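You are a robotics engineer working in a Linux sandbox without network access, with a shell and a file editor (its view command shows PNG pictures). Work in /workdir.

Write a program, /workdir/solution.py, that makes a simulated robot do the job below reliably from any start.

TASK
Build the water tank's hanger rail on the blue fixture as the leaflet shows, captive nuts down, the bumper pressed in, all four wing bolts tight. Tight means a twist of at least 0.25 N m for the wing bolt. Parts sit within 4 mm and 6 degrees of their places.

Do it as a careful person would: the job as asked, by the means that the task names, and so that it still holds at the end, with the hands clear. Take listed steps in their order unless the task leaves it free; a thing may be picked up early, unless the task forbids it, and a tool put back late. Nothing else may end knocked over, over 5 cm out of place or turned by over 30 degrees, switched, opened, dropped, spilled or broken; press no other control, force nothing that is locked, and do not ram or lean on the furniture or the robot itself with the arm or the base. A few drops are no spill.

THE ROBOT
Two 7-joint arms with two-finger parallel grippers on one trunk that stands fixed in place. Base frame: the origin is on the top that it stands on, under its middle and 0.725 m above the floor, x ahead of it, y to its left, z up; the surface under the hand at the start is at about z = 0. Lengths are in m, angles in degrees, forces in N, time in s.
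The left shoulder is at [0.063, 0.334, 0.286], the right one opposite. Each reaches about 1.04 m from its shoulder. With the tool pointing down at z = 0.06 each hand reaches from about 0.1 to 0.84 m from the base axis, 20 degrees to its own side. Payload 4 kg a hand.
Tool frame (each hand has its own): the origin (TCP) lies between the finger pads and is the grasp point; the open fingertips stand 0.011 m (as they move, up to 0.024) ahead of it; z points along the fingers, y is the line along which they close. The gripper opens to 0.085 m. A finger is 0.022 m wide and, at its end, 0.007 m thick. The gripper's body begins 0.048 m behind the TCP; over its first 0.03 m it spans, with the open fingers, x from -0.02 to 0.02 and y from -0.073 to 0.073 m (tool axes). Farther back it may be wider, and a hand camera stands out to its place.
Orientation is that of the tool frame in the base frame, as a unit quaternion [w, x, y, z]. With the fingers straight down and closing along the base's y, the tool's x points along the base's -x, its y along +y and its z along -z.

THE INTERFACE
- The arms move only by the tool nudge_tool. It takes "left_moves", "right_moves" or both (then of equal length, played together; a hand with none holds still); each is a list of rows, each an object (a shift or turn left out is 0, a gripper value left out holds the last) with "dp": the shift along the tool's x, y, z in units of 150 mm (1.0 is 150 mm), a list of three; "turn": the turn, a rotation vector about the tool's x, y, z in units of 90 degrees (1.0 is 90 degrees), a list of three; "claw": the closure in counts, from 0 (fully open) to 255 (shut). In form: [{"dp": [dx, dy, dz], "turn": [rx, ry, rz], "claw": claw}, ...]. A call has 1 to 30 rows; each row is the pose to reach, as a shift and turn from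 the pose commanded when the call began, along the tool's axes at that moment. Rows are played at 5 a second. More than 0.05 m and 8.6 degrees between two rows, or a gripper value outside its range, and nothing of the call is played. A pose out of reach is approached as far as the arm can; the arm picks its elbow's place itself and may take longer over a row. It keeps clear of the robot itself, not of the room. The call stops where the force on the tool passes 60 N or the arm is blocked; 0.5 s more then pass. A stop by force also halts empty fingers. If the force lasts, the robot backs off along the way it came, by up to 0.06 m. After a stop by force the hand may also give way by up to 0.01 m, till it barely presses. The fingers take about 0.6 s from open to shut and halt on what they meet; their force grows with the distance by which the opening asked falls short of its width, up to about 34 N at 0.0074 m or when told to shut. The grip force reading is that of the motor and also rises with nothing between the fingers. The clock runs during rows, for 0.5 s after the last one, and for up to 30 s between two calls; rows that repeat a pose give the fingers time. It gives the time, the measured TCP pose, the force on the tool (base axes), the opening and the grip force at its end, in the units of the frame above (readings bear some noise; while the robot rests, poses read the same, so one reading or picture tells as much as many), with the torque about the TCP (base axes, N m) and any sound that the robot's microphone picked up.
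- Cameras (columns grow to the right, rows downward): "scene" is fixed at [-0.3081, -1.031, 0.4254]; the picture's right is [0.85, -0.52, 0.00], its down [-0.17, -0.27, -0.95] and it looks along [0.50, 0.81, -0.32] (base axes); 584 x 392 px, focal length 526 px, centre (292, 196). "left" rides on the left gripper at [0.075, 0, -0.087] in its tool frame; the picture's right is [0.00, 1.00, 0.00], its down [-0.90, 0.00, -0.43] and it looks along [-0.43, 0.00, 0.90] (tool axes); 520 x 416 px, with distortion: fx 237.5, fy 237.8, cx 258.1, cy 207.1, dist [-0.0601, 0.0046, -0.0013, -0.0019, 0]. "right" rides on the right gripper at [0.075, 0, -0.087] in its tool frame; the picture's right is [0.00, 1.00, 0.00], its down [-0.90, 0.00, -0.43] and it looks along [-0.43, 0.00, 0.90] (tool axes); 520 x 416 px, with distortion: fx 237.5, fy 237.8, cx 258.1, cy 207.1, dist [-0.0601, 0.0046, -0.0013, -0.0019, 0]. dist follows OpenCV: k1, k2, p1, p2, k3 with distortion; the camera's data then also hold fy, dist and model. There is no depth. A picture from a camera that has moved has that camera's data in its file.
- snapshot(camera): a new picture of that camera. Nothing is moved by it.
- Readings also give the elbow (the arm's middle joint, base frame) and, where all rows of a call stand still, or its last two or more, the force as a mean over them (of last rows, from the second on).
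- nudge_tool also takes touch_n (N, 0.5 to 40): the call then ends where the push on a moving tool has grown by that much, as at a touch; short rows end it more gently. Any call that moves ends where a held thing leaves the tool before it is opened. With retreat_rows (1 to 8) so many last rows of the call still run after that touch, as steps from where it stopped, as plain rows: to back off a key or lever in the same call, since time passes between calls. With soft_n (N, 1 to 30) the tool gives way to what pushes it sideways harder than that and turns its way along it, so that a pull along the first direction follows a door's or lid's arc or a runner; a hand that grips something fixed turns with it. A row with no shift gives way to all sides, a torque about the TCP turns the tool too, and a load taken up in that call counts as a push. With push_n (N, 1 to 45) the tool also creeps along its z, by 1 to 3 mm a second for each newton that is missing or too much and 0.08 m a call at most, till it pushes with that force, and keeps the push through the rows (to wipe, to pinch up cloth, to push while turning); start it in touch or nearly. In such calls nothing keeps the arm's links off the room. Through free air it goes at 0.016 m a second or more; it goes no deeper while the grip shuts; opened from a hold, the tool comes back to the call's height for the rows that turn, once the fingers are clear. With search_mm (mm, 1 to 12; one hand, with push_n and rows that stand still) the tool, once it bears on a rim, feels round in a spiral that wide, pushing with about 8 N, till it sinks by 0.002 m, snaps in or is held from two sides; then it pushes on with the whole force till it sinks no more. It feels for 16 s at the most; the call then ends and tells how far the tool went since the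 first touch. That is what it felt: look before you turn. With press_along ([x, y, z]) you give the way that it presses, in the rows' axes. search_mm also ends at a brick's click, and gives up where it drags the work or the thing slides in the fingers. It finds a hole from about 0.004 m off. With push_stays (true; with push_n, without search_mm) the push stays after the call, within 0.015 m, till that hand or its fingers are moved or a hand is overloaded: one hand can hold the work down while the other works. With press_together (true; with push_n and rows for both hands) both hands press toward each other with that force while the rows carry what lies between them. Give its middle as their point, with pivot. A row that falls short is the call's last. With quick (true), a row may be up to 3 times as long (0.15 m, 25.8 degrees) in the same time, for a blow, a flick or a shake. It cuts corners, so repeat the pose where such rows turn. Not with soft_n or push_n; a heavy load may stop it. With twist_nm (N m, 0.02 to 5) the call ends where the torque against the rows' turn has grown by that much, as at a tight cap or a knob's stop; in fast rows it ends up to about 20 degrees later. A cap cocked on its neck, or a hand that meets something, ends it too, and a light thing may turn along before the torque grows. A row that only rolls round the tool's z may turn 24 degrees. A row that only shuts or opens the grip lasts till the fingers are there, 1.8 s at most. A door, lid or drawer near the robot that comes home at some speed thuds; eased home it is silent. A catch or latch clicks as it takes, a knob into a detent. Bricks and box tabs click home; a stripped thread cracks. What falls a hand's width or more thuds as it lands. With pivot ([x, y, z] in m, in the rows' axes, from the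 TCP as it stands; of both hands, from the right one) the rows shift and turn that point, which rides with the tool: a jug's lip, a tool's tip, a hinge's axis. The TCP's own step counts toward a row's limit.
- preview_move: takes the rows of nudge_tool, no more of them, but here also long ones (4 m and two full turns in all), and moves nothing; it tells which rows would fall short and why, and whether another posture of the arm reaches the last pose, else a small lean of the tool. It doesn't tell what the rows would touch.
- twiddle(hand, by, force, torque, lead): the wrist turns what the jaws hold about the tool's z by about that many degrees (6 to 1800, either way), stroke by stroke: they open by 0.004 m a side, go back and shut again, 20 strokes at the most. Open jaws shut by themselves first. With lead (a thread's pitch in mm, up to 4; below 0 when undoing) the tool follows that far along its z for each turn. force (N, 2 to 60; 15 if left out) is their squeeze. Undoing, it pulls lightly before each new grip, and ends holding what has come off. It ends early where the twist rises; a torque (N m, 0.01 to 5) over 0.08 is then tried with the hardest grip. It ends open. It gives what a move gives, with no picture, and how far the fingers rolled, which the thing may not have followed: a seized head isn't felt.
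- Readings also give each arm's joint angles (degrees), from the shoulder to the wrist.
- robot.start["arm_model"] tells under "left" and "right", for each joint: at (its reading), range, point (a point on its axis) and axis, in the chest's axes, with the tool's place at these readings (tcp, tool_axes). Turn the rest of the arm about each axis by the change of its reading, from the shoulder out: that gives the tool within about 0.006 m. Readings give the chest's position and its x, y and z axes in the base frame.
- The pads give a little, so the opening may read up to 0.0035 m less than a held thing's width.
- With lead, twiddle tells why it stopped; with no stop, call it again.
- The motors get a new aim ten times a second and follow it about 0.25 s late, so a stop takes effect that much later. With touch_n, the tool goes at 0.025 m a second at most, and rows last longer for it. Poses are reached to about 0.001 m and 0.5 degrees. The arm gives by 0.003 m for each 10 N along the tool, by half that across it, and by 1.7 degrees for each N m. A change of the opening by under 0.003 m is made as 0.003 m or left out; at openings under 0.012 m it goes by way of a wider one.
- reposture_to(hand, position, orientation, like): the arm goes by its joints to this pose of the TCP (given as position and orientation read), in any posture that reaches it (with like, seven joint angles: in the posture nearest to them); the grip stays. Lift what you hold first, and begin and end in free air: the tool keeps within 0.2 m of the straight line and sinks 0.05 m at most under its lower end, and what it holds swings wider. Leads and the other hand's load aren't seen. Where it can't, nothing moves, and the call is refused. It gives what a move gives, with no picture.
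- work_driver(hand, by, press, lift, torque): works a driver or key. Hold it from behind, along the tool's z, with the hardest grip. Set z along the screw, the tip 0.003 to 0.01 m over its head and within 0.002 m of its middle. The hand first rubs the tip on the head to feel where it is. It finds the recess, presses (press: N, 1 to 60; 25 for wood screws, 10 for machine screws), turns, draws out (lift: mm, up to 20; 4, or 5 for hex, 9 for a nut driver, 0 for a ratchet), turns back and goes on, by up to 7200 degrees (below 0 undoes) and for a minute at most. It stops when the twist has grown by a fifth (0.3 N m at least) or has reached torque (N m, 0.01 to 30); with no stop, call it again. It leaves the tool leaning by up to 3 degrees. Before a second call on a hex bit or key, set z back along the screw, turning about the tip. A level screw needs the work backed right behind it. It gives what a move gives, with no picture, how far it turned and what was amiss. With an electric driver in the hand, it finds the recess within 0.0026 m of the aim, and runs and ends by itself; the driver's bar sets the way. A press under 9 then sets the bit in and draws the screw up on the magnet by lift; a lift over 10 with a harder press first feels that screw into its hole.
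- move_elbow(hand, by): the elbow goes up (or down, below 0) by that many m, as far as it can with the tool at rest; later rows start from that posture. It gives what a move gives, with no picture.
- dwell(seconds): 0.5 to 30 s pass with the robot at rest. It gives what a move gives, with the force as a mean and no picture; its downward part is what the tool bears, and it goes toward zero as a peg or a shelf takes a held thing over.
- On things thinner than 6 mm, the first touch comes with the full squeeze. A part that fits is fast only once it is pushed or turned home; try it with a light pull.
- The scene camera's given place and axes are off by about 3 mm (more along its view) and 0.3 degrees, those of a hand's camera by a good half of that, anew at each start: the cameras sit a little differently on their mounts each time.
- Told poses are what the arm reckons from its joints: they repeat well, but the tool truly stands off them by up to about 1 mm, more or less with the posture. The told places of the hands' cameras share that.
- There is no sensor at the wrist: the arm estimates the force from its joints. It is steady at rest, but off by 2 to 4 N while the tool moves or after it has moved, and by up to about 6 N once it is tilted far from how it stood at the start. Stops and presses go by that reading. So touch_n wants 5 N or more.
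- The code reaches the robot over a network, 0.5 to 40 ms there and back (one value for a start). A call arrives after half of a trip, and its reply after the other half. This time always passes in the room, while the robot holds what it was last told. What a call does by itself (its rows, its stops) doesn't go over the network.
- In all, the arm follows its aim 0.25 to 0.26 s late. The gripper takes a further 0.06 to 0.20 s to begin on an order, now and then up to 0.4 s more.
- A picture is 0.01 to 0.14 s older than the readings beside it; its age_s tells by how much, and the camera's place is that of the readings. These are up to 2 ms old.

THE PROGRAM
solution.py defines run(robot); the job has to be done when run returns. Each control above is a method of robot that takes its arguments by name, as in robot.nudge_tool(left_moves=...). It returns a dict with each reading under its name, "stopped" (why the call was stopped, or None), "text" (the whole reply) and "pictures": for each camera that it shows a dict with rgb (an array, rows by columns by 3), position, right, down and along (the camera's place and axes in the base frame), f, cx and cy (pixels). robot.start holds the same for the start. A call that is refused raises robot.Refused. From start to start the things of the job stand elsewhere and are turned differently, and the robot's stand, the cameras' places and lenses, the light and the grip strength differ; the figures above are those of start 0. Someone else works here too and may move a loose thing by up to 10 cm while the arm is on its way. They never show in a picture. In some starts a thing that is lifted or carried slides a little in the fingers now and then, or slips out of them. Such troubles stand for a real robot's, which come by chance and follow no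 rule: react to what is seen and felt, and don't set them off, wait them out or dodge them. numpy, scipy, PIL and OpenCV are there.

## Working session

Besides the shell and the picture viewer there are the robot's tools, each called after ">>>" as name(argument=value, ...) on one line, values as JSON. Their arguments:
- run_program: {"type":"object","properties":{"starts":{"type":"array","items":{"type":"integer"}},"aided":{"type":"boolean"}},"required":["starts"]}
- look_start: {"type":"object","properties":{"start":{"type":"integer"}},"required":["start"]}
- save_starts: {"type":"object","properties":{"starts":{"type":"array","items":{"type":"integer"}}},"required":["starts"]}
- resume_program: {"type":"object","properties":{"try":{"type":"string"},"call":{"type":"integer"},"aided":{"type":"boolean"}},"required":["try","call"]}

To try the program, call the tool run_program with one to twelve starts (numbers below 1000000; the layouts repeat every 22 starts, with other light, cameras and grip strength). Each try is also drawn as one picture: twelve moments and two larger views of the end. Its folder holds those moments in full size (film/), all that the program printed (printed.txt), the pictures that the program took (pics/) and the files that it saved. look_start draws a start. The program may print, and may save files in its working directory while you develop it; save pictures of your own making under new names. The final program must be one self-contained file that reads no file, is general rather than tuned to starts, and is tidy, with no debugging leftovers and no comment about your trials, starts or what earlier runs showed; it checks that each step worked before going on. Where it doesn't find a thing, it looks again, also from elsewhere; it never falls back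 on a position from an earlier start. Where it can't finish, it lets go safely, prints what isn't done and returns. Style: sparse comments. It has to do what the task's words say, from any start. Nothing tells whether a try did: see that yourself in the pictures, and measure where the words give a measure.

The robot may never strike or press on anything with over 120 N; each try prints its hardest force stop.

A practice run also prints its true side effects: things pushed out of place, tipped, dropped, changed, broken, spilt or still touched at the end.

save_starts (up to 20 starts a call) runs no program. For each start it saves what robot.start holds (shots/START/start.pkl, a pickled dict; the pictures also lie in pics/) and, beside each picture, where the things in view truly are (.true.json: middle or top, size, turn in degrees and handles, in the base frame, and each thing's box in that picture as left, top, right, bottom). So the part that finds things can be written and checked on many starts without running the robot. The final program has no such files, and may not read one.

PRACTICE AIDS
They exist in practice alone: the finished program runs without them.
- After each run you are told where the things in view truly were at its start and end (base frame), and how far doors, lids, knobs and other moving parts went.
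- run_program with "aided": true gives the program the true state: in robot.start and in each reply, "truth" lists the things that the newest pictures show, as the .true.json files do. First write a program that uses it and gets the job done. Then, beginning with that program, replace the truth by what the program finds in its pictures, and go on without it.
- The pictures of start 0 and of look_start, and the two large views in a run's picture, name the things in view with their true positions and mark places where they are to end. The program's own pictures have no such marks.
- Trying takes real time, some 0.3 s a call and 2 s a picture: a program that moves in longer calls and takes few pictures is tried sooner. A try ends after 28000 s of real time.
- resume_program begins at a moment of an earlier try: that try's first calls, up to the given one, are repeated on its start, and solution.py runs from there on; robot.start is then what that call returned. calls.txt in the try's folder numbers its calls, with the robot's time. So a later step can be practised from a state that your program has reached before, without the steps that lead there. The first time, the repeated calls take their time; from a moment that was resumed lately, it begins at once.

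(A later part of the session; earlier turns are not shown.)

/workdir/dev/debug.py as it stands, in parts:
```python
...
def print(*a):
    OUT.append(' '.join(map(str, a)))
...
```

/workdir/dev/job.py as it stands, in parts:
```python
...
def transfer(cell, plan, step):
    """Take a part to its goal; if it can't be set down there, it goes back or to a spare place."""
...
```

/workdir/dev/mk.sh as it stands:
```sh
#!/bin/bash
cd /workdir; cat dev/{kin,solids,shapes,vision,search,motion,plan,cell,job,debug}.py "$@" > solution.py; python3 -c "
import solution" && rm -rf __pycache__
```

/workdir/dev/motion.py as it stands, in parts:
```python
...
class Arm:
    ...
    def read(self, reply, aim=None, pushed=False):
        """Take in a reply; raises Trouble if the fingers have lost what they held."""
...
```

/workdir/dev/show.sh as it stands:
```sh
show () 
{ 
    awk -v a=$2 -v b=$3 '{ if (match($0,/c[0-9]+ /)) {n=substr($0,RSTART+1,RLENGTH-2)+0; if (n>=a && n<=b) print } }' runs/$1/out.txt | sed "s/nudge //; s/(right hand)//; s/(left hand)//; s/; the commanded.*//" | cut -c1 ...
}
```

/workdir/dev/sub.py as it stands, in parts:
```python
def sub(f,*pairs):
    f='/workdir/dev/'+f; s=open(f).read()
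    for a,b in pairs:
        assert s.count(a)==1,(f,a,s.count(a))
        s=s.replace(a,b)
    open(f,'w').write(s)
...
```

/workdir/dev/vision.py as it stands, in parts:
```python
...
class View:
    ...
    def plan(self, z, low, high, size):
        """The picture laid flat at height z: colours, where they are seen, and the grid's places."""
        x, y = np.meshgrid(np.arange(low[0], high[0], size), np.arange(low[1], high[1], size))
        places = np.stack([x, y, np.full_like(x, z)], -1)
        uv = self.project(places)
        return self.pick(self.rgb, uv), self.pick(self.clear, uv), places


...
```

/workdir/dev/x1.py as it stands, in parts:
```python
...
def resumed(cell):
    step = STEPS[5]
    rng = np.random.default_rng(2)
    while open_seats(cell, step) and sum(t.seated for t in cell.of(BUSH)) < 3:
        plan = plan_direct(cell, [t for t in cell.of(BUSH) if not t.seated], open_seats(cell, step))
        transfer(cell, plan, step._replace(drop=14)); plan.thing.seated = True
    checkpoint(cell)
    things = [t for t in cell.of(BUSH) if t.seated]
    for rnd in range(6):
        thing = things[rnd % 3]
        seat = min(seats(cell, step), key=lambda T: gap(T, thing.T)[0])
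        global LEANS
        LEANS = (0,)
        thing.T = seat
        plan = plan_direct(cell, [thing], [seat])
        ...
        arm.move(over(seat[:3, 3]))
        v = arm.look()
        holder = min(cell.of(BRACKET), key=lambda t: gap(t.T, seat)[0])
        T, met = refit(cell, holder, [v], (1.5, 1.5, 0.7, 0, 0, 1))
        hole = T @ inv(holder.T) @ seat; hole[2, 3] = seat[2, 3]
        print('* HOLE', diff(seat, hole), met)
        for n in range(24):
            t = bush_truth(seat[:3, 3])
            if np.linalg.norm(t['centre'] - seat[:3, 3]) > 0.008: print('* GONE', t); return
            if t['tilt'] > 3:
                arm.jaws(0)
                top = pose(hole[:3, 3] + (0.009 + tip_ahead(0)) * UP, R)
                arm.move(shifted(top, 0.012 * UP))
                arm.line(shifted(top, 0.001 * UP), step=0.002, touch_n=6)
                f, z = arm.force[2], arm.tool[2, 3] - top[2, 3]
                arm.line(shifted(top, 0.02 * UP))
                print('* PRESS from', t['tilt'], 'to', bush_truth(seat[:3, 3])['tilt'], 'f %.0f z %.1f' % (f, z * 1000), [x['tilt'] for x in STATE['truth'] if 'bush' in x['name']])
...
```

```bash
cd /workdir; python3 - <<'E'
exec(open('/workdir/dev/sub.py').read())
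sub('x1.py',("        transfer(cell, plan, step._replace(drop=14)); plan.thing.seated = True\n","""        try: transfer(cell, plan, step._replace(drop=14))
        except Trouble as why: print('* TR', why)
        plan.thing.seated = True; plan.thing.lost = False; plan.thing.T = plan.goal
"""),("if np.linalg.norm(t['centre'] - seat[:3, 3]) > 0.008: print('* GONE', t); return","if np.linalg.norm(t['centre'] - seat[:3, 3]) > 0.008: print('* GONE', t); break"))
E
cat dev/sub.py; dev/mk.sh dev/x1.py
```

```text
def sub(f,*pairs):
    f='/workdir/dev/'+f; s=open(f).read()
    for a,b in pairs:
        assert s.count(a)==1,(f,a,s.count(a))
        s=s.replace(a,b)
    open(f,'w').write(s)
def swap(f,start,end,text):
    f='/workdir/dev/'+f; s=open(f).read()
    a=s.index(start); b=s.index(end,a+1) if end else len(s)
    open(f,'w').write(s[:a]+text+s[b:])
```

>>> resume_program(try="036_start101", call=337, aided=true)

```text
start 101: the program ran to its end; ended at 1163 s after 334 calls; force stops 0; side effects: none; picture: runs/038_start101/film.png
truly, at the start (base frame, m): welded anchor plate middle [0.147, 0.175, 0.021], turned -96.0 degrees; welded anchor plate middle [0.138, 0.086, 0.021], turned -96.0 degrees; welded anchor plate middle [0.227, 0.167, 0.021], turned -96.0 degrees; welded anchor plate middle [0.218, 0.077, 0.021], turned -96.0 degrees; channel rail middle [0.344, -0.199, 0.009], turned -89.0 degrees; rubber pad middle [0.304, 0.145, 0.004], turned -90.0 degrees; strap bracket middle [0.25, -0.505, 0.017], turned -103.0 degrees; rubber pad middle [0.394, 0.094, 0.004], turned -107.0 degrees; strap bracket middle [0.368, -0.453, 0.017], turned -88.0 degrees; flanged bush middle [0.039, -0.46, 0.03], turned -66.0 degrees; flanged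 bush middle [0.061, -0.51, 0.03], turned -66.0 degrees; flanged bush middle [0.083, -0.559, 0.03], turned -66.0 degrees; flanged bush middle [0.105, -0.608, 0.03], turned -66.0 degrees; wing bolt middle [0.095, -0.435, 0.036], turned -66.0 degrees; wing bolt middle [0.117, -0.484, 0.036], turned -66.0 degrees; wing bolt middle [0.14, -0.534, 0.036], turned -66.0 degrees
truly, at the end (base frame, m): welded anchor plate middle [0.21, -0.14, 0.037], turned -90.0 degrees; welded anchor plate middle [0.211, -0.23, 0.037], turned -90.0 degrees; channel rail middle [0.21, -0.186, 0.04], turned -90.0 degrees; rubber pad middle [0.21, -0.275, 0.053], turned -88.0 degrees; strap bracket middle [0.21, -0.275, 0.074], turned -88.0 degrees; rubber pad middle [0.21, -0.095, 0.053], turned -90.0 degrees; strap bracket middle [0.209, -0.094, 0.074], turned -90.0 degrees; flanged bush middle [0.21, -0.32, 0.061], turned -11.0 degrees; flanged bush middle [0.208, -0.229, 0.061], turned -46.0 degrees; flanged bush middle [0.273, -0.217, 0.01], turned -37.0 degrees; flanged bush middle [0.105, -0.608, 0.03], turned -66.0 degrees; wing bolt middle [0.095, -0.435, 0.036], turned -66.0 degrees; wing bolt middle [0.117, -0.484, 0.036], turned -66.0 degrees; wing bolt middle [0.14, -0.534, 0.036], turned -66.0 degrees; wing bolt middle [0.162, -0.583, 0.036], turned -66.0 degrees; rubber bumper middle [0.211, -0.186, 0.054], turned 56.0 degrees
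^^^
  File "solution.py", line 888, in move
    raise Trouble(f'the {self.name} hand fell short: {stopped}')
<run_path>.Trouble: the left hand fell short: None
```

```bash
cd /workdir; grep "^\* \(HOLE\|DROP\|PRESS\|GONE\|TR\)" runs/038_start101/out.txt | cut -c1-150; tail -22 runs/038_start101/out.txt | cut -c1-200
```

```text
* TR a bush does not lie right
* TR a bush slipped from the fingers
* HOLE d(-1.3 0.9 0.0|0.0 0.0 -0.0) 0.9430209994316101
* GONE {'name': 'flanged bush', 'centre': [0.209, -0.23, 0.065], 'size': [0.024, 0.024, 0.019], 'yaw': 1.0, 'tilt': 17, 'foot_top_z': [0.052, 0.078]}
* HOLE d(-0.4 0.8 0.0|0.0 0.0 -0.1) 0.9620253443717957
* PRESS from 17 to 17 f -0 z 5.6 [0, 17, 0, 0]
* DROP h 20.0 off -0.2 0.7 seatedwas -3.8 -0.8 tilt 19 [0, 19, 0, 0] [-0.6 -2.5  3. ]
* PRESS from 19 to 18 f -0 z 5.8 [0, 18, 0, 0]
* DROP h 13.5 off 1.3 0.8 seatedwas -1.7 -4.0 tilt 24 [0, 24, 0, 0] [-0.6 -2.5  5. ]
* PRESS from 24 to 0 f -1 z 6.9 [0, 0, 0, 0]
* DROP h 13.5 off -0.1 -1.3 seatedwas -0.4 -0.7 tilt 0 [0, 0, 0, 0] [ 0.4 -0.5  0. ]
* DROP h 20.0 off -0.1 -0.3 seatedwas -0.7 0.3 tilt 0 [0, 0, 0, 0] [-0.6 -1.5  0. ]
* DROP h 16.0 off -0.1 -0.6 seatedwas -1.1 -0.2 tilt 0 [0, 0, 0, 0] [-0.6 -1.5  0. ]
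* DROP h 13.5 off 0.8 0.5 seatedwas -1.2 -0.4 tilt 0 [0, 0, 0, 0] [-0.6 -0.5  0. ]
* DROP h 16.0 off -0.3 -0.8 seatedwas -2.0 0.5 tilt 0 [0, 0, 0, 0] [-0.6 -1.5  0. ]
* DROP h 20.0 off 0.1 -0.9 seatedwas -1.3 -0.4 tilt 0 [0, 0, 0, 0] [-0.6 -0.5  0. ]
* DROP h 20.0 off -0.4 -2.0 seatedwas -1.7 0.3 tilt 0 [0, 0, 0, 0] [-1.6 -0.5  0. ]
* DROP h 13.5 off 0.8 0.1 seatedwas -2.2 -0.1 tilt 0 [0, 0, 0, 0] [-1.6 -1.5  0. ]
* DROP h 13.5 off -0.2 -0.5 seatedwas -2.4 -0.1 tilt 0 [0, 0, 0, 0] [-0.6 -1.5  0. ]
* DROP h 16.0 off 0.5 -2.2 seatedwas -1.8 0.4 tilt 0 [0, 0, 0, 0] [-0.6 -0.5  0. ]
* DROP h 20.0 off 0.7 -0.8 seatedwas -1.5 0.6 tilt 0 [0, 0, 0, 0] [-0.6 -0.5  0. ]
* DROP h 11.0 off 0.1 -0.9 seatedwas -1.1 0.4 tilt 0 [0, 0, 0, 0] [ 0.4 -1.5  0. ]
* DROP h 16.0 off 0.5 -0.3 seatedwas -0.9 -0.6 tilt 0 [0, 0, 0, 0] [-1.6 -0.5  0. ]
* DROP h 20.0 off 0.4 -0.2 seatedwas -1.9 0.5 tilt 0 [0, 0, 0, 0] [-0.6 -1.5  0. ]
* DROP h 16.0 off 1.0 -1.5 seatedwas -1.2 -0.8 tilt 0 [0, 0, 0, 0] [-0.6 -1.5  0. ]
* DROP h 16.0 off -1.4 0.7 seatedwas -1.7 -0.5 tilt 0 [0, 0, 0, 0] [-0.6 -0.5  0. ]
* DROP h 16.0 off -1.4 -0.8 seatedwas -1.5 0.4 tilt 0 [0, 0, 0, 0] [-0.6 -1.5  0. ]
* DROP h 13.5 off -1.5 0.6 seatedwas -1.7 -0.4 tilt 0 [0, 0, 0, 0] [-1.6 -0.5  0. ]
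* DROP h 13.5 off -1.3 -1.4 seatedwas -2.0 0.5 tilt 0 [0, 0, 0, 0] [-0.6 -1.5  0. ]
* DROP h 11.0 off -1.6 0.2 seatedwas -1.8 -0.5 tilt 0 [0, 0, 0, 0] [-1.6 -1.5  0. ]
* DROP h 11.0 off -0.7 0.7 seatedwas -2.3 0.2 tilt 0 [0, 0, 0, 0] [-1.6 -0.5  0. ]
* DROP h 20.0 off 0.1 1.7 seatedwas -2.3 -0.3 tilt 0 [0, 0, 0, 0] [-1.6 -0.5  0. ]
  c662 t1152 nudge l  p[206.9, -228.6, 106.4] f[1.0, 3.0, -2.0] m[-0.58, 0.19, -0.18] w22.3 g34  
  c663 t1153 nudge l  p[209.7, -227.0, 106.5] f[1.0, 2.0, -2.0] m[-0.39, 0.08, 0.01] w22.3 g34  
  c664 t1154 nudge l  p[209.7, -227.0, 106.6] f[1.0, 2.0, -2.0] m[-0.4, 0.1, 0.01] w33.1 g0  
  c665 t1155 nudge l  p[209.6, -227.2, 126.7] f[1.0, 1.0, -2.0] m[-0.26, 0.07, -0.04] w33.1 g0  
* DROP h 20.0 off 0.1 1.7 seatedwas -2.3 -0.3 tilt 0 [0, 0, 0, 0] [-1.6 -0.5  0. ]
  c666 t1156 nudge l  p[209.5, -227.3, 141.3] f[2.0, 1.0, -2.0] m[-0.26, 0.12, 0.07] w33.1 g0  
  c667 t1157 nudge l  p[209.5, -227.3, 141.2] f[1.0, 1.0, -2.0] m[-0.25, 0.07, 0.06] w40.3 g0  
  c668 t1160 repos l  p[210.3, -319.0, 177.1] f[2.0, 2.0, -2.0] m[-0.16, 0.32, -0.05] w40.3 g0  
  c669 t1162 nudge l  p[170.9, -280.5, 138.6] f[1.0, 1.0, -1.0] m[-0.15, 0.06, 0.05] w40.3 g0  left hand out of reach, approached as far as the arm can: row 4 (row 4: the arm would meet the robot's bo
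  c670 t1162 nudge l  p[171.0, -280.4, 138.0] f[1.0, 0.0, -1.0] m[-0.05, 0.05, 0.09] w40.3 g0  left hand out of reach, approached as far as the arm can: row 1 (row 1: the arm would meet the robot's bo
  c671 t1163 nudge l  p[171.0, -280.4, 138.0] f[1.0, 0.0, -2.0] m[-0.04, 0.05, 0.09] w40.3 g0  left hand out of reach, approached as far as the arm can: row 1 (row 1: the arm would meet the robot's bo
Traceback (most recent call last):
  File "solution.py", line 2053, in run
    if RESUME: resumed(restore(robot, *RESUME))
               ~~~~~~~^^^^^^^^^^^^^^^^^^^^^^^^^
  File "solution.py", line 2086, in resumed
    arm.move(over(seat[:3, 3]))
    ~~~~~~~~^^^^^^^^^^^^^^^^^^^
  File "solution.py", line 888, in move
    raise Trouble(f'the {self.name} hand fell short: {stopped}')
<run_path>.Trouble: the left hand fell short: None
```

```bash
cd /workdir; . dev/show.sh; show 038_start101 337 400 190 | head -90
```

```text
  c338 t774 r  p[229.9, -218.3, 183.8] f[2.0, 0.0, -1.0] m[-0.11, 0.37, -0.14] w39.6 g0  
  c339 t780 repos r  p[37.0, -466.2, 148.1] f[3.0, -1.0, -2.0] m[0.18, 0.23, 0.15] w39.6 g0  
  c340 t781 r  p[37.3, -466.1, 103.3] f[0.0, 1.0, -1.0] m[-0.17, -0.11, 0.19] w39.6 g0  
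* [c341 p0] refit bush (38.8 -460.2 30.0|114.4 t0.0) d(0.9 0.7 0.0|0.0 0.0 0.0) met 0.74 n69 truth-est[0.2 0.2 0.5 y-0 t0]
  c342 t782 r  p[38.1, -465.9, 80.0] f[2.0, 0.0, -0.0] m[-0.01, 0.12, 0.27] w39.6 g0  
  c343 t784 r {'touch_n': 10} p[37.9, -466.0, 57.7] f[2.0, 0.0, -0.0] m[0.02, 0.13, 0.13] w39.6 g0  
  c344 t785 r  p[37.9, -466.0, 57.7] f[2.0, 0.0, -0.0] m[-0.01, 0.14, 0.14] w23.0 g34  
  c345 t786 r  p[37.9, -465.8, 103.6] f[3.0, 1.0, -2.0] m[0.01, 0.31, 0.15] w23.0 g34  
  c346 t788 r  p[37.7, -465.9, 157.6] f[1.0, 1.0, -1.0] m[-0.17, 0.01, -0.04] w23.0 g34  
  c347 t792 repos r  p[215.4, -321.9, 178.9] f[3.0, 0.0, -0.0] m[-0.06, 0.36, 0.14] w23.0 g34  
  c348 t793 r  p[215.0, -321.7, 133.2] f[3.0, 2.0, -2.0] m[-0.32, 0.27, 0.27] w23.0 g34  
* [c349 p1] refit bush (209.6 -318.5 104.8|-179.9 t0.5) d(-0.3 0.2 -0.7|0.1 0.3 -0.0) met 0.67 n61 truth-est[0.4 -0.5 0.7 y-1 t0]
* [c349 p1] refit bush (209.6 -318.4 104.8|-179.9 t0.5) d(-0.3 0.2 -0.7|0.2 0.3 -0.0) met 0.70 n61 truth-est[0.4 -0.6 0.7 y-1 t0]
* [c349 p1] refit bracket (210.3 -274.1 57.0|90.3 t0.0) d(0.2 0.2 0.0|0.0 0.0 0.3) met 0.84 n172 truth-est[0.7 0.1 0.0 y-0 t0]
  c350 t795 r {'touch_n': 10} p[215.4, -321.5, 102.5] f[3.0, -1.0, -0.0] m[-0.17, 0.17, 0.14] w23.0 g34  
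* [c350 p1] short 0.0138
  c351 t796 r  p[215.5, -321.5, 102.5] f[3.0, -1.0, -2.0] m[-0.07, 0.33, 0.13] w32.8 g0  
  c352 t798 r  p[215.7, -322.0, 133.3] f[3.0, 1.0, -1.0] m[-0.17, 0.31, -0.01] w32.8 g0  
* [c353 p2] refit bush (209.7 -319.4 60.0|-179.9 t0.5) d(-0.4 -0.1 -1.0|0.2 -0.5 0.0) met 0.83 n69 truth-est[0.3 -0.6 1.5 y-11 t0]
  c354 t799 r  p[215.3, -321.8, 133.7] f[2.0, 1.0, -1.0] m[-0.15, 0.28, -0.01] w40.0 g0  
  c355 t800 r  p[215.7, -322.0, 143.0] f[3.0, 1.0, -1.0] m[-0.28, 0.27, 0.06] w40.0 g0  
  c356 t804 repos r  p[61.8, -514.1, 147.7] f[2.0, 0.0, -1.0] m[-0.27, 0.21, 0.08] w40.0 g0  
  c357 t805 r  p[62.0, -513.6, 103.4] f[1.0, 0.0, -0.0] m[-0.31, 0.05, 0.08] w40.0 g0  
* [c358 p3] refit bush (60.9 -509.4 30.0|114.4 t0.0) d(0.8 0.7 0.0|0.0 0.0 0.0) met 0.83 n67 truth-est[0.1 -0.6 0.5 y-0 t0]
  c359 t806 r  p[62.7, -513.0, 80.4] f[2.0, 1.0, 1.0] m[-0.49, 0.33, 0.06] w40.0 g0  
  c360 t808 r {'touch_n': 10} p[62.6, -513.3, 58.6] f[1.0, 2.0, -1.0] m[-0.45, 0.16, -0.07] w40.0 g0  
  c361 t809 r  p[62.6, -513.3, 58.7] f[1.0, 2.0, -0.0] m[-0.45, 0.2, -0.05] w24.1 g34  
  c362 t811 r  p[62.7, -512.7, 103.6] f[3.0, 1.0, -0.0] m[-0.23, 0.36, 0.11] w24.1 g34  
  c363 t812 r  p[62.2, -513.3, 158.4] f[3.0, 2.0, -0.0] m[-0.32, 0.42, 0.25] w24.1 g34  
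  c364 t817 repos r  p[214.4, -229.6, 178.9] f[2.0, -1.0, 0.0] m[-0.08, 0.15, -0.2] w24.1 g34  
  c365 t818 r  p[213.6, -229.2, 134.5] f[2.0, 1.0, -1.0] m[-0.26, 0.25, 0.0] w24.1 g34  
* [c366 p4] refit bush (209.2 -229.3 105.6|-179.9 t0.8) d(-0.1 -0.1 -0.2|-0.0 0.8 -0.0) met 0.70 n58 truth-est[0.8 0.3 -0.1 y-0 t0]
* [c366 p4] refit bush (209.0 -229.3 105.4|-179.9 t0.8) d(-0.3 -0.1 -0.4|-0.0 0.8 0.0) met 0.74 n58 truth-est[1.0 0.3 0.1 y-0 t0]
* [c366 p4] refit bracket (210.3 -273.8 57.0|90.4 t0.0) d(0.2 0.5 0.0|0.0 0.0 0.3) met 0.81 n186 truth-est[0.7 -0.2 0.0 y-0 t0]
  c367 t820 r {'touch_n': 10} p[214.5, -229.2, 103.9] f[2.0, 0.0, 0.0] m[-0.29, 0.21, 0.13] w24.1 g34  
* [c367 p4] short 0.0142
  c368 t821 r  p[214.6, -228.8, 104.0] f[3.0, -0.0, 0.0] m[-0.22, 0.36, 0.06] w32.8 g0  
  c369 t823 r  p[214.0, -229.0, 134.7] f[2.0, -0.0, -1.0] m[-0.18, 0.32, -0.12] w32.8 g0  
* [c370 p5] refit bush (210.2 -229.9 60.8|-179.9 t4.3) d(0.1 -0.6 -0.2|-2.5 -3.6 -0.0) met 0.58 n69 truth-est[-1.2 -0.1 4.7 y1 t17]
  c371 t824 r  p[214.1, -229.1, 143.6] f[1.0, 1.0, -2.0] m[-0.38, 0.32, 0.0] w32.8 g0  
  c372 t825 r  p[214.2, -229.1, 143.6] f[1.0, 1.0, -2.0] m[-0.38, 0.32, 0.01] w85.0 g0  
  c373 t834 repos r  p[206.8, -229.4, 155.1] f[3.0, 1.0, -1.0] m[-0.28, 0.39, 0.01] w85.3 g0  
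  c376 t842 repos r  p[219.3, -212.8, 153.2] f[1.0, 0.0, -1.0] m[-0.07, 0.27, 0.09] w85.0 g0  
  c379 t848 repos r  p[222.3, -243.7, 153.3] f[2.0, 0.0, -1.0] m[-0.21, 0.38, -0.11] w85.3 g0  
* [c381 p8] refit bush (208.9 -229.0 63.9|-179.9 t12.4) d(-1.2 0.3 2.9|-0.3 -12.4 0.0) met 0.84 n203 truth-est[0.0 -1.0 1.6 y1 t17]
  c382 t851 r  p[222.2, -243.6, 153.4] f[2.0, 0.0, -1.0] m[-0.21, 0.39, -0.1] w40.3 g0  
  c383 t856 repos r  p[84.3, -561.9, 148.1] f[2.0, -0.0, 0.0] m[0.03, 0.23, 0.05] w40.3 g0  
  c384 t857 r  p[84.4, -561.6, 102.6] f[3.0, 0.0, -0.0] m[-0.08, 0.42, 0.09] w40.3 g0  
* [c385 p9] refit bush (83.1 -559.0 30.0|114.4 t0.0) d(0.7 0.3 0.0|0.0 0.0 0.0) met 0.81 n66 truth-est[-0.1 0.0 0.5 y-0 t0]
  c386 t858 r  p[84.6, -560.6, 80.0] f[1.0, -1.0, -1.0] m[-0.05, 0.05, -0.05] w40.3 g0  
  c387 t860 r {'touch_n': 10} p[85.0, -561.2, 57.6] f[2.0, -1.0, 1.0] m[-0.16, 0.09, 0.01] w40.3 g0  
  c388 t861 r  p[85.0, -561.3, 57.6] f[2.0, -1.0, 1.0] m[-0.16, 0.1, 0.01] w23.0 g33  
  c389 t863 r  p[84.9, -561.3, 102.6] f[2.0, 0.0, -2.0] m[-0.26, 0.34, 0.02] w23.0 g34  
  c390 t864 r  p[85.5, -561.7, 157.5] f[2.0, -1.0, -2.0] m[-0.08, 0.33, -0.03] w23.0 g33  
  c391 t868 repos r  p[287.1, -395.8, 166.4] f[1.0, -2.0, -2.0] m[0.06, 0.11, -0.09] w23.0 g34  
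  c392 t870 repos r  p[270.0, -210.1, 174.5] f[2.0, 0.0, -1.0] m[-0.18, 0.47, -0.06] w0.0 g24 STOP stopped : the held thing left the tool heard: thud|stopped (right hand): the held thing lef
* [c392 p9] SLIPPED bush (270.0 -210.1 174.5|4.1 t168.5)
  c393 t872 r  p[270.0, -211.1, 174.2] f[2.0, -0.0, -1.0] m[-0.15, 0.44, -0.09] w85.3 g0  
  c394 t877 repos r  p[162.3, -612.4, 305.9] f[3.0, 0.0, -1.0] m[-0.25, 0.54, -0.15] w85.3 g0  
  c395 t878 l  p[355.2, 277.8, 305.7] f[1.0, 2.0, -1.0] m[-0.04, 0.02, -0.12] w39.6 g0  
  c396 t881 repos l  p[210.0, -139.3, 176.3] f[1.0, 3.0, -2.0] m[-0.4, -0.08, 0.12] w39.6 g0  
  c397 t883 l  p[246.8, -74.0, 123.4] f[1.0, 1.0, -0.0] m[-0.15, -0.09, 0.14] w39.6 g0  
* [c398 p10] refit bracket (208.6 -93.4 57.7|90.1 t0.0) d(-1.3 0.9 0.7|0.0 0.0 -0.0) met 0.94 n159 truth-est[1.4 -0.6 -0.7 y-0 t0]
  c399 t884 l  p[247.3, -74.1, 140.9] f[1.0, 1.0, -2.0] m[0.0, 0.05, -0.11] w39.6 g0  
  c400 t885 l  p[247.3, -74.2, 140.9] f[1.0, 2.0, -2.0] m[0.0, 0.06, -0.11] w39.6 g0  
```

```bash
cd /workdir; cat dev/search.py; sed -n 1,250p dev/vision.py
```

```text
# ---------------------------------------------------------------- search for a part that may lie any way

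def unexplained(view, kind, things):
    """For each pixel, how much it stands out in the colour of a kind where no known thing accounts for that."""
    looks, covered = kind.colour(view.rgb) * view.clear, 0
    for thing in things:
        own = 1 if thing.kind.colour is kind.colour or thing.kind is LEAFLET else thing.kind.colour(view.rgb)
        looks = looks * (1 - view.shade(moved(np.eye(4), thing.boxes, 0.001)) * own)
        covered = np.maximum(covered, view.shade(moved(np.eye(4), thing.boxes[:1], -0.002)))
        if thing.kind is FIXTURE:
            looks = looks * (1 - 0.7 * view.shade(thing.boxes[1:2]))
    grey = np.clip(view.rgb.mean(2) * 160, 0, 255).astype(np.uint8)
    dark = ramp(grey / (cv2.medianBlur(grey, 71) + 1.0), 0.85, 0.65)
    stands_out = np.max([dark, covered, np.linalg.norm(view.field, axis=2)], 0)
    return cv2.erode(looks.astype(np.float32), np.ones((3, 3))) * stands_out


def suspects(kind, views, things, point, count):
    """The places near a point where the pictures agree that something unexplained lies."""
    xy = np.arange(-0.2, 0.2, 0.004)
    grid = np.stack(np.meshgrid(point[0] + xy, point[1] + xy, np.arange(0.008, 0.09, 0.008)), -1).reshape(-1, 3)
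    total, seen = np.zeros(len(grid)), np.zeros(len(grid))
    for view in views:
        size = 0.5 * np.median(kind.half) * view.focal[0] / np.linalg.norm(view.camera[:3, 3] - point)
        strange = cv2.GaussianBlur(unexplained(view, kind, things), (0, 0), size)
        uv = view.project(grid)[:, None]
        clear = view.pick(view.clear, uv)[:, 0]
        total += clear * np.log(0.03 + view.pick(strange, uv)[:, 0])
        seen += clear
    score = np.where(seen > 1.5, np.exp(total / np.maximum(seen, 1)), 0)
    score *= np.exp(-np.linalg.norm(grid[:, :2] - point[:2], axis=1) / 0.4)
    out = []
    while len(out) < count and score.max() > 0.04:
        out.append(grid[score.argmax()])
        score[np.linalg.norm((grid - out[-1]) * (1, 1, 0.6), axis=1) < 0.012 + 0.6 * kind.half.max()] = 0
    return out


@functools.lru_cache(None)
def attitudes(kind):
    """Turns that cover the ways in which a part can lie."""
    step = min(20, math.degrees(0.011 / kind.half.max()))
    steep = math.degrees(math.asin(min(1, 0.04 / kind.half.max())))
    lengthwise = kind.period and kind.half.argmax() == 0
    rolls = range(0, 360 if lengthwise else kind.period or 1, 30)
    return [turn('z', yaw) @ turn('y', pitch) @ turn('x', roll) @ turn('y', 0 if lengthwise else 90)
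            for pitch in np.linspace(-steep, steep, 2 * round(steep / step) + 1)
            for yaw in np.linspace(0, 180 if lengthwise else 360, endpoint=False,
                                   num=1 + int((180 if lengthwise else 360) * math.cos(math.radians(pitch)) / step))
            for roll in rolls]


def responses(view, play):
    """For eight directions, how near each pixel is to an edge that runs so, over what is usual around it."""
    out = []
    for angle in np.arange(8) * np.pi / 4:
        along = np.maximum(view.field @ np.array([np.cos(angle), np.sin(angle)], np.float32), 0) ** 1.5 * view.clear
        near = cv2.GaussianBlur(cv2.dilate(along, np.ones((2 * play + 1,) * 2)), (0, 0), play)
        out.append(np.pad(near - 0.6 * cv2.GaussianBlur(near, (0, 0), 12), 50))
    return out


def ways_to_lie(kind, views, middle, taken, count):
    """The poses near a place, in any attitude, whose outlines agree best with the pictures."""
    span = max(0.018, 0.4 * kind.half.max())
    offsets = np.array(list(itertools.product(*[np.linspace(-span, span, 15)] * 2, np.arange(-0.018, 0.02, 0.003))))
    for other in taken:
        offsets = offsets[np.linalg.norm(middle + offsets - other, axis=1) > 0.014]
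    if not len(offsets):
        return []
    sights = []
    for view in views:
        shift = np.round(view.project(middle + offsets) - view.project(middle)).astype(int)
        n = min(40, np.abs(shift).max())
        sights.append((view.among([]), inv(view.camera), responses(view, 2 if kind.period else 1), n, np.clip(shift, -n, n) + n))
    found = []
    for R in attitudes(kind):
        T = pose(middle - R @ kind.middle, R)
        lowest = (kind.edges[:, 0] @ T[2, :3]).min() + T[2, 3] + offsets[:, 2]
        score = np.where(lowest > -0.005, 0.0, -9.0)
        for view, back, maps, n, at in sights:
            _, uv, out = view.outline(kind, back @ T)
            keep = slice(None, None, len(uv) // 50 + 1)
            ways = np.round(np.arctan2(out[keep, 1], out[keep, 0]) * 8 / np.pi).astype(int) % 8
            total = np.zeros((2 * n + 1,) * 2, np.float32)
            for (u, v), k in zip(np.round(uv[keep]).astype(int) + 50, ways):
                total += maps[k][v - n:v + n + 1, u - n:u + n + 1]
            score += total[at[:, 1], at[:, 0]] / (len(ways) + 8)
        found.append((score.max(), shifted(T, offsets[score.argmax()])))
    return [T for _, T in sorted(found, key=lambda f: -f[0])[:count]]


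def borne(kind, T, things):
    """Whether the table or a known thing lies right under a part."""
    points = apply(T, kind.edges[:, 0])
    if points[:, 2].min() < 0.004:
        return points[:, 2].min() > -0.005
    boxes = stack([b for thing in things for b in thing.boxes])
    above, below = (ball_gaps(points + dz * UP, np.zeros(len(points)), *boxes).min(1) < 0 for dz in (0.003, -0.004))
    return (below & ~above).sum() > 1


def evidence(kind, T, views):
    """How well the pictures bear out a part at T, by its edges and by its colour; two of them have to."""
    shares, weights = [], []
    for view in views:
        C = inv(view.camera) @ T
        places, uv, out, trust = view.match(kind, C, 1.5)
        if len(trust) > 7:
            miss = ((view.pixels(apply(C, places)) - uv) * out).sum(1) - 0.2
            colour = kind.colour(view.pick(view.rgb, (uv - 1.5 * out)[:, None])).mean()
            shares.append((np.minimum(1, 2 * trust) * (np.abs(miss) < 1)).mean() * ramp(colour, 0.2, 0.7))
            bare = view.among([])
            bare.clear = np.ones_like(view.clear)
            weights.append(min(1, 1.6 * len(trust) / (len(bare.outline(kind, C)[0]) + 15)))
    faint_stem = kind is BUMPER and T[2, 2] < 0
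    return float(np.dot(shares, weights) / max(sum(weights), 1.6)) * (1.17 if faint_stem else 1)


def fit_free(kind, T, views, reaches=(6, 4, 3, 2, 1.5, 1.5)):
    """Fit all six ways in which a part may be off."""
    sway = min(12, math.degrees(0.005 / kind.half.max()))
    return fit(kind, T, views, (4, 4, 4, 12, sway, sway * bool(kind.period)), reaches, T @ pose(kind.middle))[0]


def locate(kind, views, things, middle, guesses=()):
    """The pose near a place that the pictures bear out best, other than that of a known part, and how well."""
    views = [view.among([b for t in things for b in t.boxes if gap(t.T, pose(middle))[0] < 0.25]) for view in views]
    known = [apply(t.T, kind.middle) for t in things if t.kind is kind]
    poses = [fit_free(kind, T, views) for T in [*guesses, *ways_to_lie(kind, views, middle, known, 30)]]
    fits = [(T, evidence(kind, T, views)) for T in poses if borne(kind, T, things)
            and all(np.linalg.norm(apply(T, kind.middle) - p) > 0.012 for p in known)]
    T, met = max(fits, key=lambda f: f[1], default=(pose(middle), 0))
    if abs(T[2, 2]) > 0.99:
        level = flat(*apply(T, kind.middle), yaw_of(T)) @ (np.eye(4) if T[2, 2] > 0 else FLIP) @ pose(-kind.middle)
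        level = fit(kind, level, views, (2, 2, 2, 0, 0, 3 * bool(kind.period)))[0]
        if evidence(kind, level, views) > met - 0.04:
            return level, met
    return T, met


# ---------------------------------------------------------------- pictures

BOX_WIRE = np.array([np.roll((t, a, b), k) for t in np.linspace(-1, 1, 9)
                     for a in (-1, 1) for b in (-1, 1) for k in range(3)])


class View:
    """A hand camera's picture, with where it was taken from and what the robot hides in it."""

    def __init__(self, picture, arm):
        rgb = picture['rgb'].astype(np.float32)
        if arm.white is None:
            upper = rgb[:len(rgb) // 2].reshape(-1, 3)
            arm.white = np.median(upper[upper.mean(1) >= np.median(upper.mean(1))], 0)
        self.rgb = rgb / arm.white
        self.soft = cv2.GaussianBlur(2 * self.rgb - self.rgb.mean(2, keepdims=True), (0, 0), 0.6)
        self.field = edge_field(self.soft).astype(np.float32)
        u, _, vt = np.linalg.svd(np.array([picture[k] for k in ('right', 'down', 'along')], float).T)
        self.told = pose(picture['position'], u @ vt)
        self.arm, self.tool = arm, arm.tool
        self.focal = np.array([picture['f'], picture.get('fy', picture['f'])])
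        self.centre = np.array([picture['cx'], picture['cy']])
        self.lens = picture.get('dist', np.zeros(5))
        hidden = self.shade(moved(self.tool, finger_boxes(arm.width), 0.001) + moved(np.eye(4), POLE, 0.004))
        self.clear = np.pad(1 - hidden[3:-3, 3:-3], 3)
        self.blocks = []

    @property
    def camera(self):
        return self.told @ self.arm.mount

    def pixels(self, points):
        """Where points in the camera's frame show."""
        xy = np.clip(points[..., :2] / np.maximum(points[..., 2:], 0.005), -2, 2)
        x, y = xy[..., 0], xy[..., 1]
        k1, k2, p1, p2, k3 = self.lens
        r2 = x * x + y * y
        k = 1 + r2 * (k1 + r2 * (k2 + r2 * k3))
        bent = np.stack([x * k + 2 * p1 * x * y + p2 * (r2 + 2 * x * x),
                         y * k + 2 * p2 * x * y + p1 * (r2 + 2 * y * y)], -1)
        return bent * self.focal + self.centre

    def project(self, points):
        return self.pixels(apply(inv(self.camera), points))

    def shade(self, boxes):
        """Where in the picture these boxes show."""
        mask = np.zeros(self.rgb.shape[:2], np.float32)
        for B, half in boxes:
            wire = apply(inv(self.camera) @ B, BOX_WIRE * half)
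            wire = wire[wire[:, 2] > 0.01]
            if len(wire) > 2:
                cv2.fillConvexPoly(mask, cv2.convexHull(np.round(self.pixels(wire)).astype(np.int32)), 1)
        return mask

    def among(self, boxes):
        """The same view, knowing that these boxes hide what lies in or behind them."""
        view = copy.copy(self)
        view.blocks = moved(inv(self.camera), boxes, -0.0012)
        return view

    @staticmethod
    def pick(image, uv, way=cv2.INTER_LINEAR):
        if not uv.size:
            return np.zeros(uv.shape[:-1] + image.shape[2:])
        grid = uv.reshape(-1, uv.shape[-2], 2).astype(np.float32)
        parts = [cv2.remap(image, grid[k:k + 30000], None, way) for k in range(0, len(grid), 30000)]
        return np.concatenate(parts).reshape(uv.shape[:-1] + image.shape[2:])

    def outline(self, kind, C):
        """The edges of a thing at C (camera frame) that show: places, pixels and outward directions."""
        edges = placed(C, kind.edges)
        first, second = (np.einsum('na,na->n', edges[:, k], edges[:, 0]) < 0 for k in (1, 2))
        shown = np.where(edges[:, 3, 0] > 0, first, first != second) & (edges[:, 0, 2] > 0.03)
        edges, places = edges[shown], kind.edges[shown, 0]
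        own = moved(C, kind.boxes, -0.0015)
        enter, leave = crossings(np.zeros(3), edges[:, 0], *stack(own + self.blocks))
        passed = np.where(np.arange(enter.shape[1]) < len(own), leave, enter)
        shown = ~((enter < leave) & (enter > 0) & (passed < 1)).any(1)
        edges, places = edges[shown], places[shown]
        uv = self.pixels(edges[:, 0])
        along = self.pixels(edges[:, 0] + 0.001 * np.cross(edges[:, 1], edges[:, 2])) - uv
        out = along[:, ::-1] * (1, -1) / (np.linalg.norm(along, axis=1)[:, None] + 1e-9)
        out *= np.sign(((self.pixels(edges[:, 0] + 0.001 * edges[:, 2]) - uv) * out).sum(1))[:, None]
        free = self.pick(self.clear, uv[:, None] + out[:, None] * np.array([[-2], [0], [2]])).min(1, initial=1) > 0.99
        return places[free], uv[free], out[free]

    def match(self, kind, C, reach):
        """For each edge that shows, the nearest strong step in the picture and how much it counts."""
        places, uv, out = self.outline(kind, C)
        offsets = np.arange(-reach - 1, reach + 1.01, 0.5)
        profile = self.pick(self.soft, uv[:, None] + out[:, None] * offsets[:, None], cv2.INTER_CUBIC)
        step = np.linalg.norm(profile[:, 2:] - profile[:, :-2], axis=2)
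        peak = (step[:, 1:-1] >= step[:, :-2]) & (step[:, 1:-1] > step[:, 2:])
        best = (np.sqrt(step[:, 1:-1]) * peak * np.exp(-0.5 * (offsets[2:-2] / reach) ** 2)).argmax(1)
        rows = np.arange(len(best))
        a, b, c = (step[rows, best + k] for k in range(3))
        off = offsets[best + 2] + np.clip(0.25 * (a - c) / np.minimum(a - 2 * b + c, -1e-6), -0.5, 0.5)
        contrast = b / (profile[rows, best + 2].mean(1) + 0.15)
        return places, uv + out * off[:, None], out, peak[rows, best] * ramp(contrast, 0.04, 0.2)

    def plan(self, z, low, high, size):
        """The picture laid flat at height z: colours, where they are seen, and the grid's places."""
        x, y = np.meshgrid(np.arange(low[0], high[0], size), np.arange(low[1], high[1], size))
        places = np.stack([x, y, np.full_like(x, z)], -1)
        uv = self.project(places)
        return self.pick(self.rgb, uv), self.pick(self.clear, uv), places


def fit_edges(kind, views, relate, count, reaches):
    """Fit `count` unknowns, each about 0 +- 1; relate(x) gives the thing in each camera's frame.

    Returns them, the share of the shown edges that were met, and how many edges show.
    """
    x = np.zeros(count + 1)
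    for reach in reaches:
        found = [view.match(kind, C, reach) for view, C in zip(views, relate(x[:-1]))]
        trust = np.concatenate([f[3] for f in found])
        if len(trust) < 8:
            return x[:-1], 0.0, len(trust)

        def misses(x):
            return np.concatenate([((view.pixels(apply(C, places)) - uv) * out).sum(1) + 0.3 * x[-1]
                                   for view, C, (places, uv, out, _) in zip(views, relate(x[:-1]), found)])

        miss = misses(x)
        share = min(1.0, 150 / len(trust))
        J = np.stack([(misses(x + 0.01 * e) - miss) / 0.01 for e in np.eye(len(x))], 1)
        step = np.zeros(len(x))
        for _ in range(4):
            weight = share * trust / (1 + ((miss + J @ step) / (0.3 * reach)) ** 2)
            step = -np.linalg.solve(J.T @ (J * weight[:, None]) + np.eye(len(x)), J.T @ (weight * miss) + x)
        x = x + step
    met = np.minimum(1, 2 * trust) * (np.abs(misses(x)) < 0.9)
    return x[:-1], float(met.mean()), len(trust)


def fit(kind, T, views, spread, reaches=(4, 3, 2, 1.5, 1.5), about=None):
    """Move a thing onto its edges; `spread` is how far it may be off (x, y, z in mm, then degrees).

    The spread counts in the thing's own frame, or in the frame `about`.
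    """
    about = T if about is None else about
    scale = np.array(spread) * np.repeat([0.001, np.pi / 180], 3)
    backs, inner = [inv(view.camera) @ about for view in views], inv(about) @ T

    def relate(x):
        D = twist(x * scale) @ inner
        return [back @ D for back in backs]

    x, met, shown = fit_edges(kind, views, relate, 6, reaches)
    return about @ twist(x * scale) @ inner, met, shown


def hunt(kind, T, views, spans, about=None):
    """The pose near T whose edges agree best with the pictures, from a grid of (span, step) per axis."""
    axes = [np.arange(-(span // step), span // step + 1) * step if span else [0.0] for span, step in spans]
    grid = np.array(list(itertools.product(*axes)))
    turns = Rotation.from_rotvec(np.radians(grid[:, 3:])).as_matrix()
    about = T if about is None else about
    inner = inv(about) @ T
    score, total = np.zeros(len(grid)), 0
    for view in views:
        C = inv(view.camera) @ about
        places, _, out = view.outline(kind, C @ inner)
        keep = slice(None, None, len(places) // 90 + 1)
        angle = 2 * np.arctan2(out[keep, 1], out[keep, 0])
        uv = view.pixels(apply(C, apply(inner, places[keep]) @ turns.transpose(0, 2, 1) + grid[:, None, :3] / 1000))
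        field = view.pick(view.field, uv)
        score += ((field[..., 0] * np.cos(angle) + field[..., 1] * np.sin(angle)) * view.pick(view.clear, uv)).sum(1)
        total += len(angle)
    far = np.linalg.norm(grid / np.maximum(np.abs(grid).max(0), 1), axis=1)
    best = np.argmax(score / max(total, 1) - 0.05 * far)
    return about @ pose(grid[best, :3] / 1000, turns[best]) @ inner


@functools.lru_cache(None)
def stencils(kind, size, yaw):
    """Masks for a thing seen from above: its top face, what lies round it, and its edges' directions."""
    hx, hy, _ = kind.face
    mm = 1000 * size
    n = int((math.hypot(hx, hy or 0) + 10) / mm) + 1
    grid = np.stack(np.meshgrid(*[np.arange(-n, n + 1) * mm] * 2), -1) @ turn('z', yaw)[:2, :2]
    x, y = grid[..., 0], grid[..., 1]
    depth = hx - np.hypot(x, y) if hy is None else np.minimum(hx - np.abs(x), hy - np.abs(y))
    for cx, cy, r in kind.holes:
        depth = np.minimum(depth, np.hypot(x - cx, y - cy) - r)
    inside = ramp(depth, 0, 2) * (1 - 0.85 * ramp(depth, 10, 14))
    around = ramp(depth, 0, -2) * ramp(depth, -10, -7)
    band = ramp(np.abs(depth), 1.3 * mm, 0.3 * mm)
    angle = 2 * np.arctan2(*np.gradient(depth))
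    masks = inside / inside.sum(), around / around.sum(), band * np.cos(angle), band * np.sin(angle)
    return [(mask / (1 if k < 2 else band.sum())).astype(np.float32) for k, mask in enumerate(masks)]


def edge_field(rgb):
    """Edges as vectors of twice their direction, up to 1 long."""
    gx, gy = (cv2.Sobel(rgb, cv2.CV_32F, *d) / 8 for d in ((1, 0), (0, 1)))
    field = np.dstack([(gx * gx - gy * gy).sum(2), 2 * (gx * gy).sum(2)])
    size = np.linalg.norm(field, axis=2) + 1e-9
    return field * (ramp(np.sqrt(size) / (rgb.mean(2) + 0.15), 0.02, 0.12) / size)[..., None]


def spot(kind, view, z, low, high, count):
    """The likeliest places of a thing that lies level at height z, as (score, pose)."""
    hx, hy, top = kind.face
    size = float(np.clip(hx / 20000, 0.001, 0.003))
    edge = math.hypot(hx, hy or 0) / 1000 + 0.012
    rgb, seen, places = view.plan(z + top / 1000, np.array(low) - edge, np.array(high) + edge, size)
    both = np.dstack([kind.colour(rgb) * seen, seen]).astype(np.float32)
    field = (edge_field(rgb) * seen[..., None]).astype(np.float32)
    best, best_yaw = np.zeros(seen.shape), np.zeros(seen.shape)
    for yaw in np.arange(0, kind.period or 1, min(6, 360 // hx)):
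        inside, around, *edges = (cv2.filter2D(image, -1, mask, borderType=cv2.BORDER_CONSTANT) for image, mask in
                                  zip((both, both, field[..., 0], field[..., 1]), stencils(kind, size, yaw)))
        filled = inside[..., 0] / np.maximum(inside[..., 1], 0.75)
        spilt = around[..., 0] / np.maximum(around[..., 1], 0.1)
        score = (filled * (1 + sum(edges) / np.maximum(around[..., 1], 0.75)) - spilt) / 2
        score *= ramp(around[..., 1], 0.4, 0.7)
        best_yaw[score > best] = yaw
        best = np.maximum(best, score)
    best[((places[..., :2] < low) | (places[..., :2] > high)).any(-1)] = 0
    out = []
    while len(out) < count and best.max() > 0.2:
        at = np.unravel_index(best.argmax(), best.shape)
        out.append((float(best[at]), flat(*places[at][:2], z, best_yaw[at])))
        local = np.abs(apply(inv(out[-1][1]), places)[..., :2]) * 1000
        best[(local < 1.5 * np.array([hx, hy or hx])).all(-1)] = 0
    return out


def calibrate(views, T):
    """Fit the fixture's place and how the cameras sit on their mounts; returns the place and the share met."""
    arms = list({view.arm.name: view.arm for view in views}.values())
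    level, loose = np.array([0.005, 0.005, 0, 0, 0, 0.03]), np.repeat([0.0015, 0.002], 3)

    def unpack(x):
        return T @ twist(x[:6] * level), {arm: twist(v * loose) for arm, v in zip(arms, x[6:].reshape(-1, 6))}

    def relate(x):
        where, mounts = unpack(x)
        return [inv(view.told @ mounts[view.arm]) @ where for view in views]

    x, met, _ = fit_edges(FIXTURE, views, relate, 6 + 6 * len(arms), (6, 4, 3, 2, 1.5, 1.5))
    where, mounts = unpack(x)
    for arm in arms:
        arm.mount = mounts[arm]
    return where, met
```

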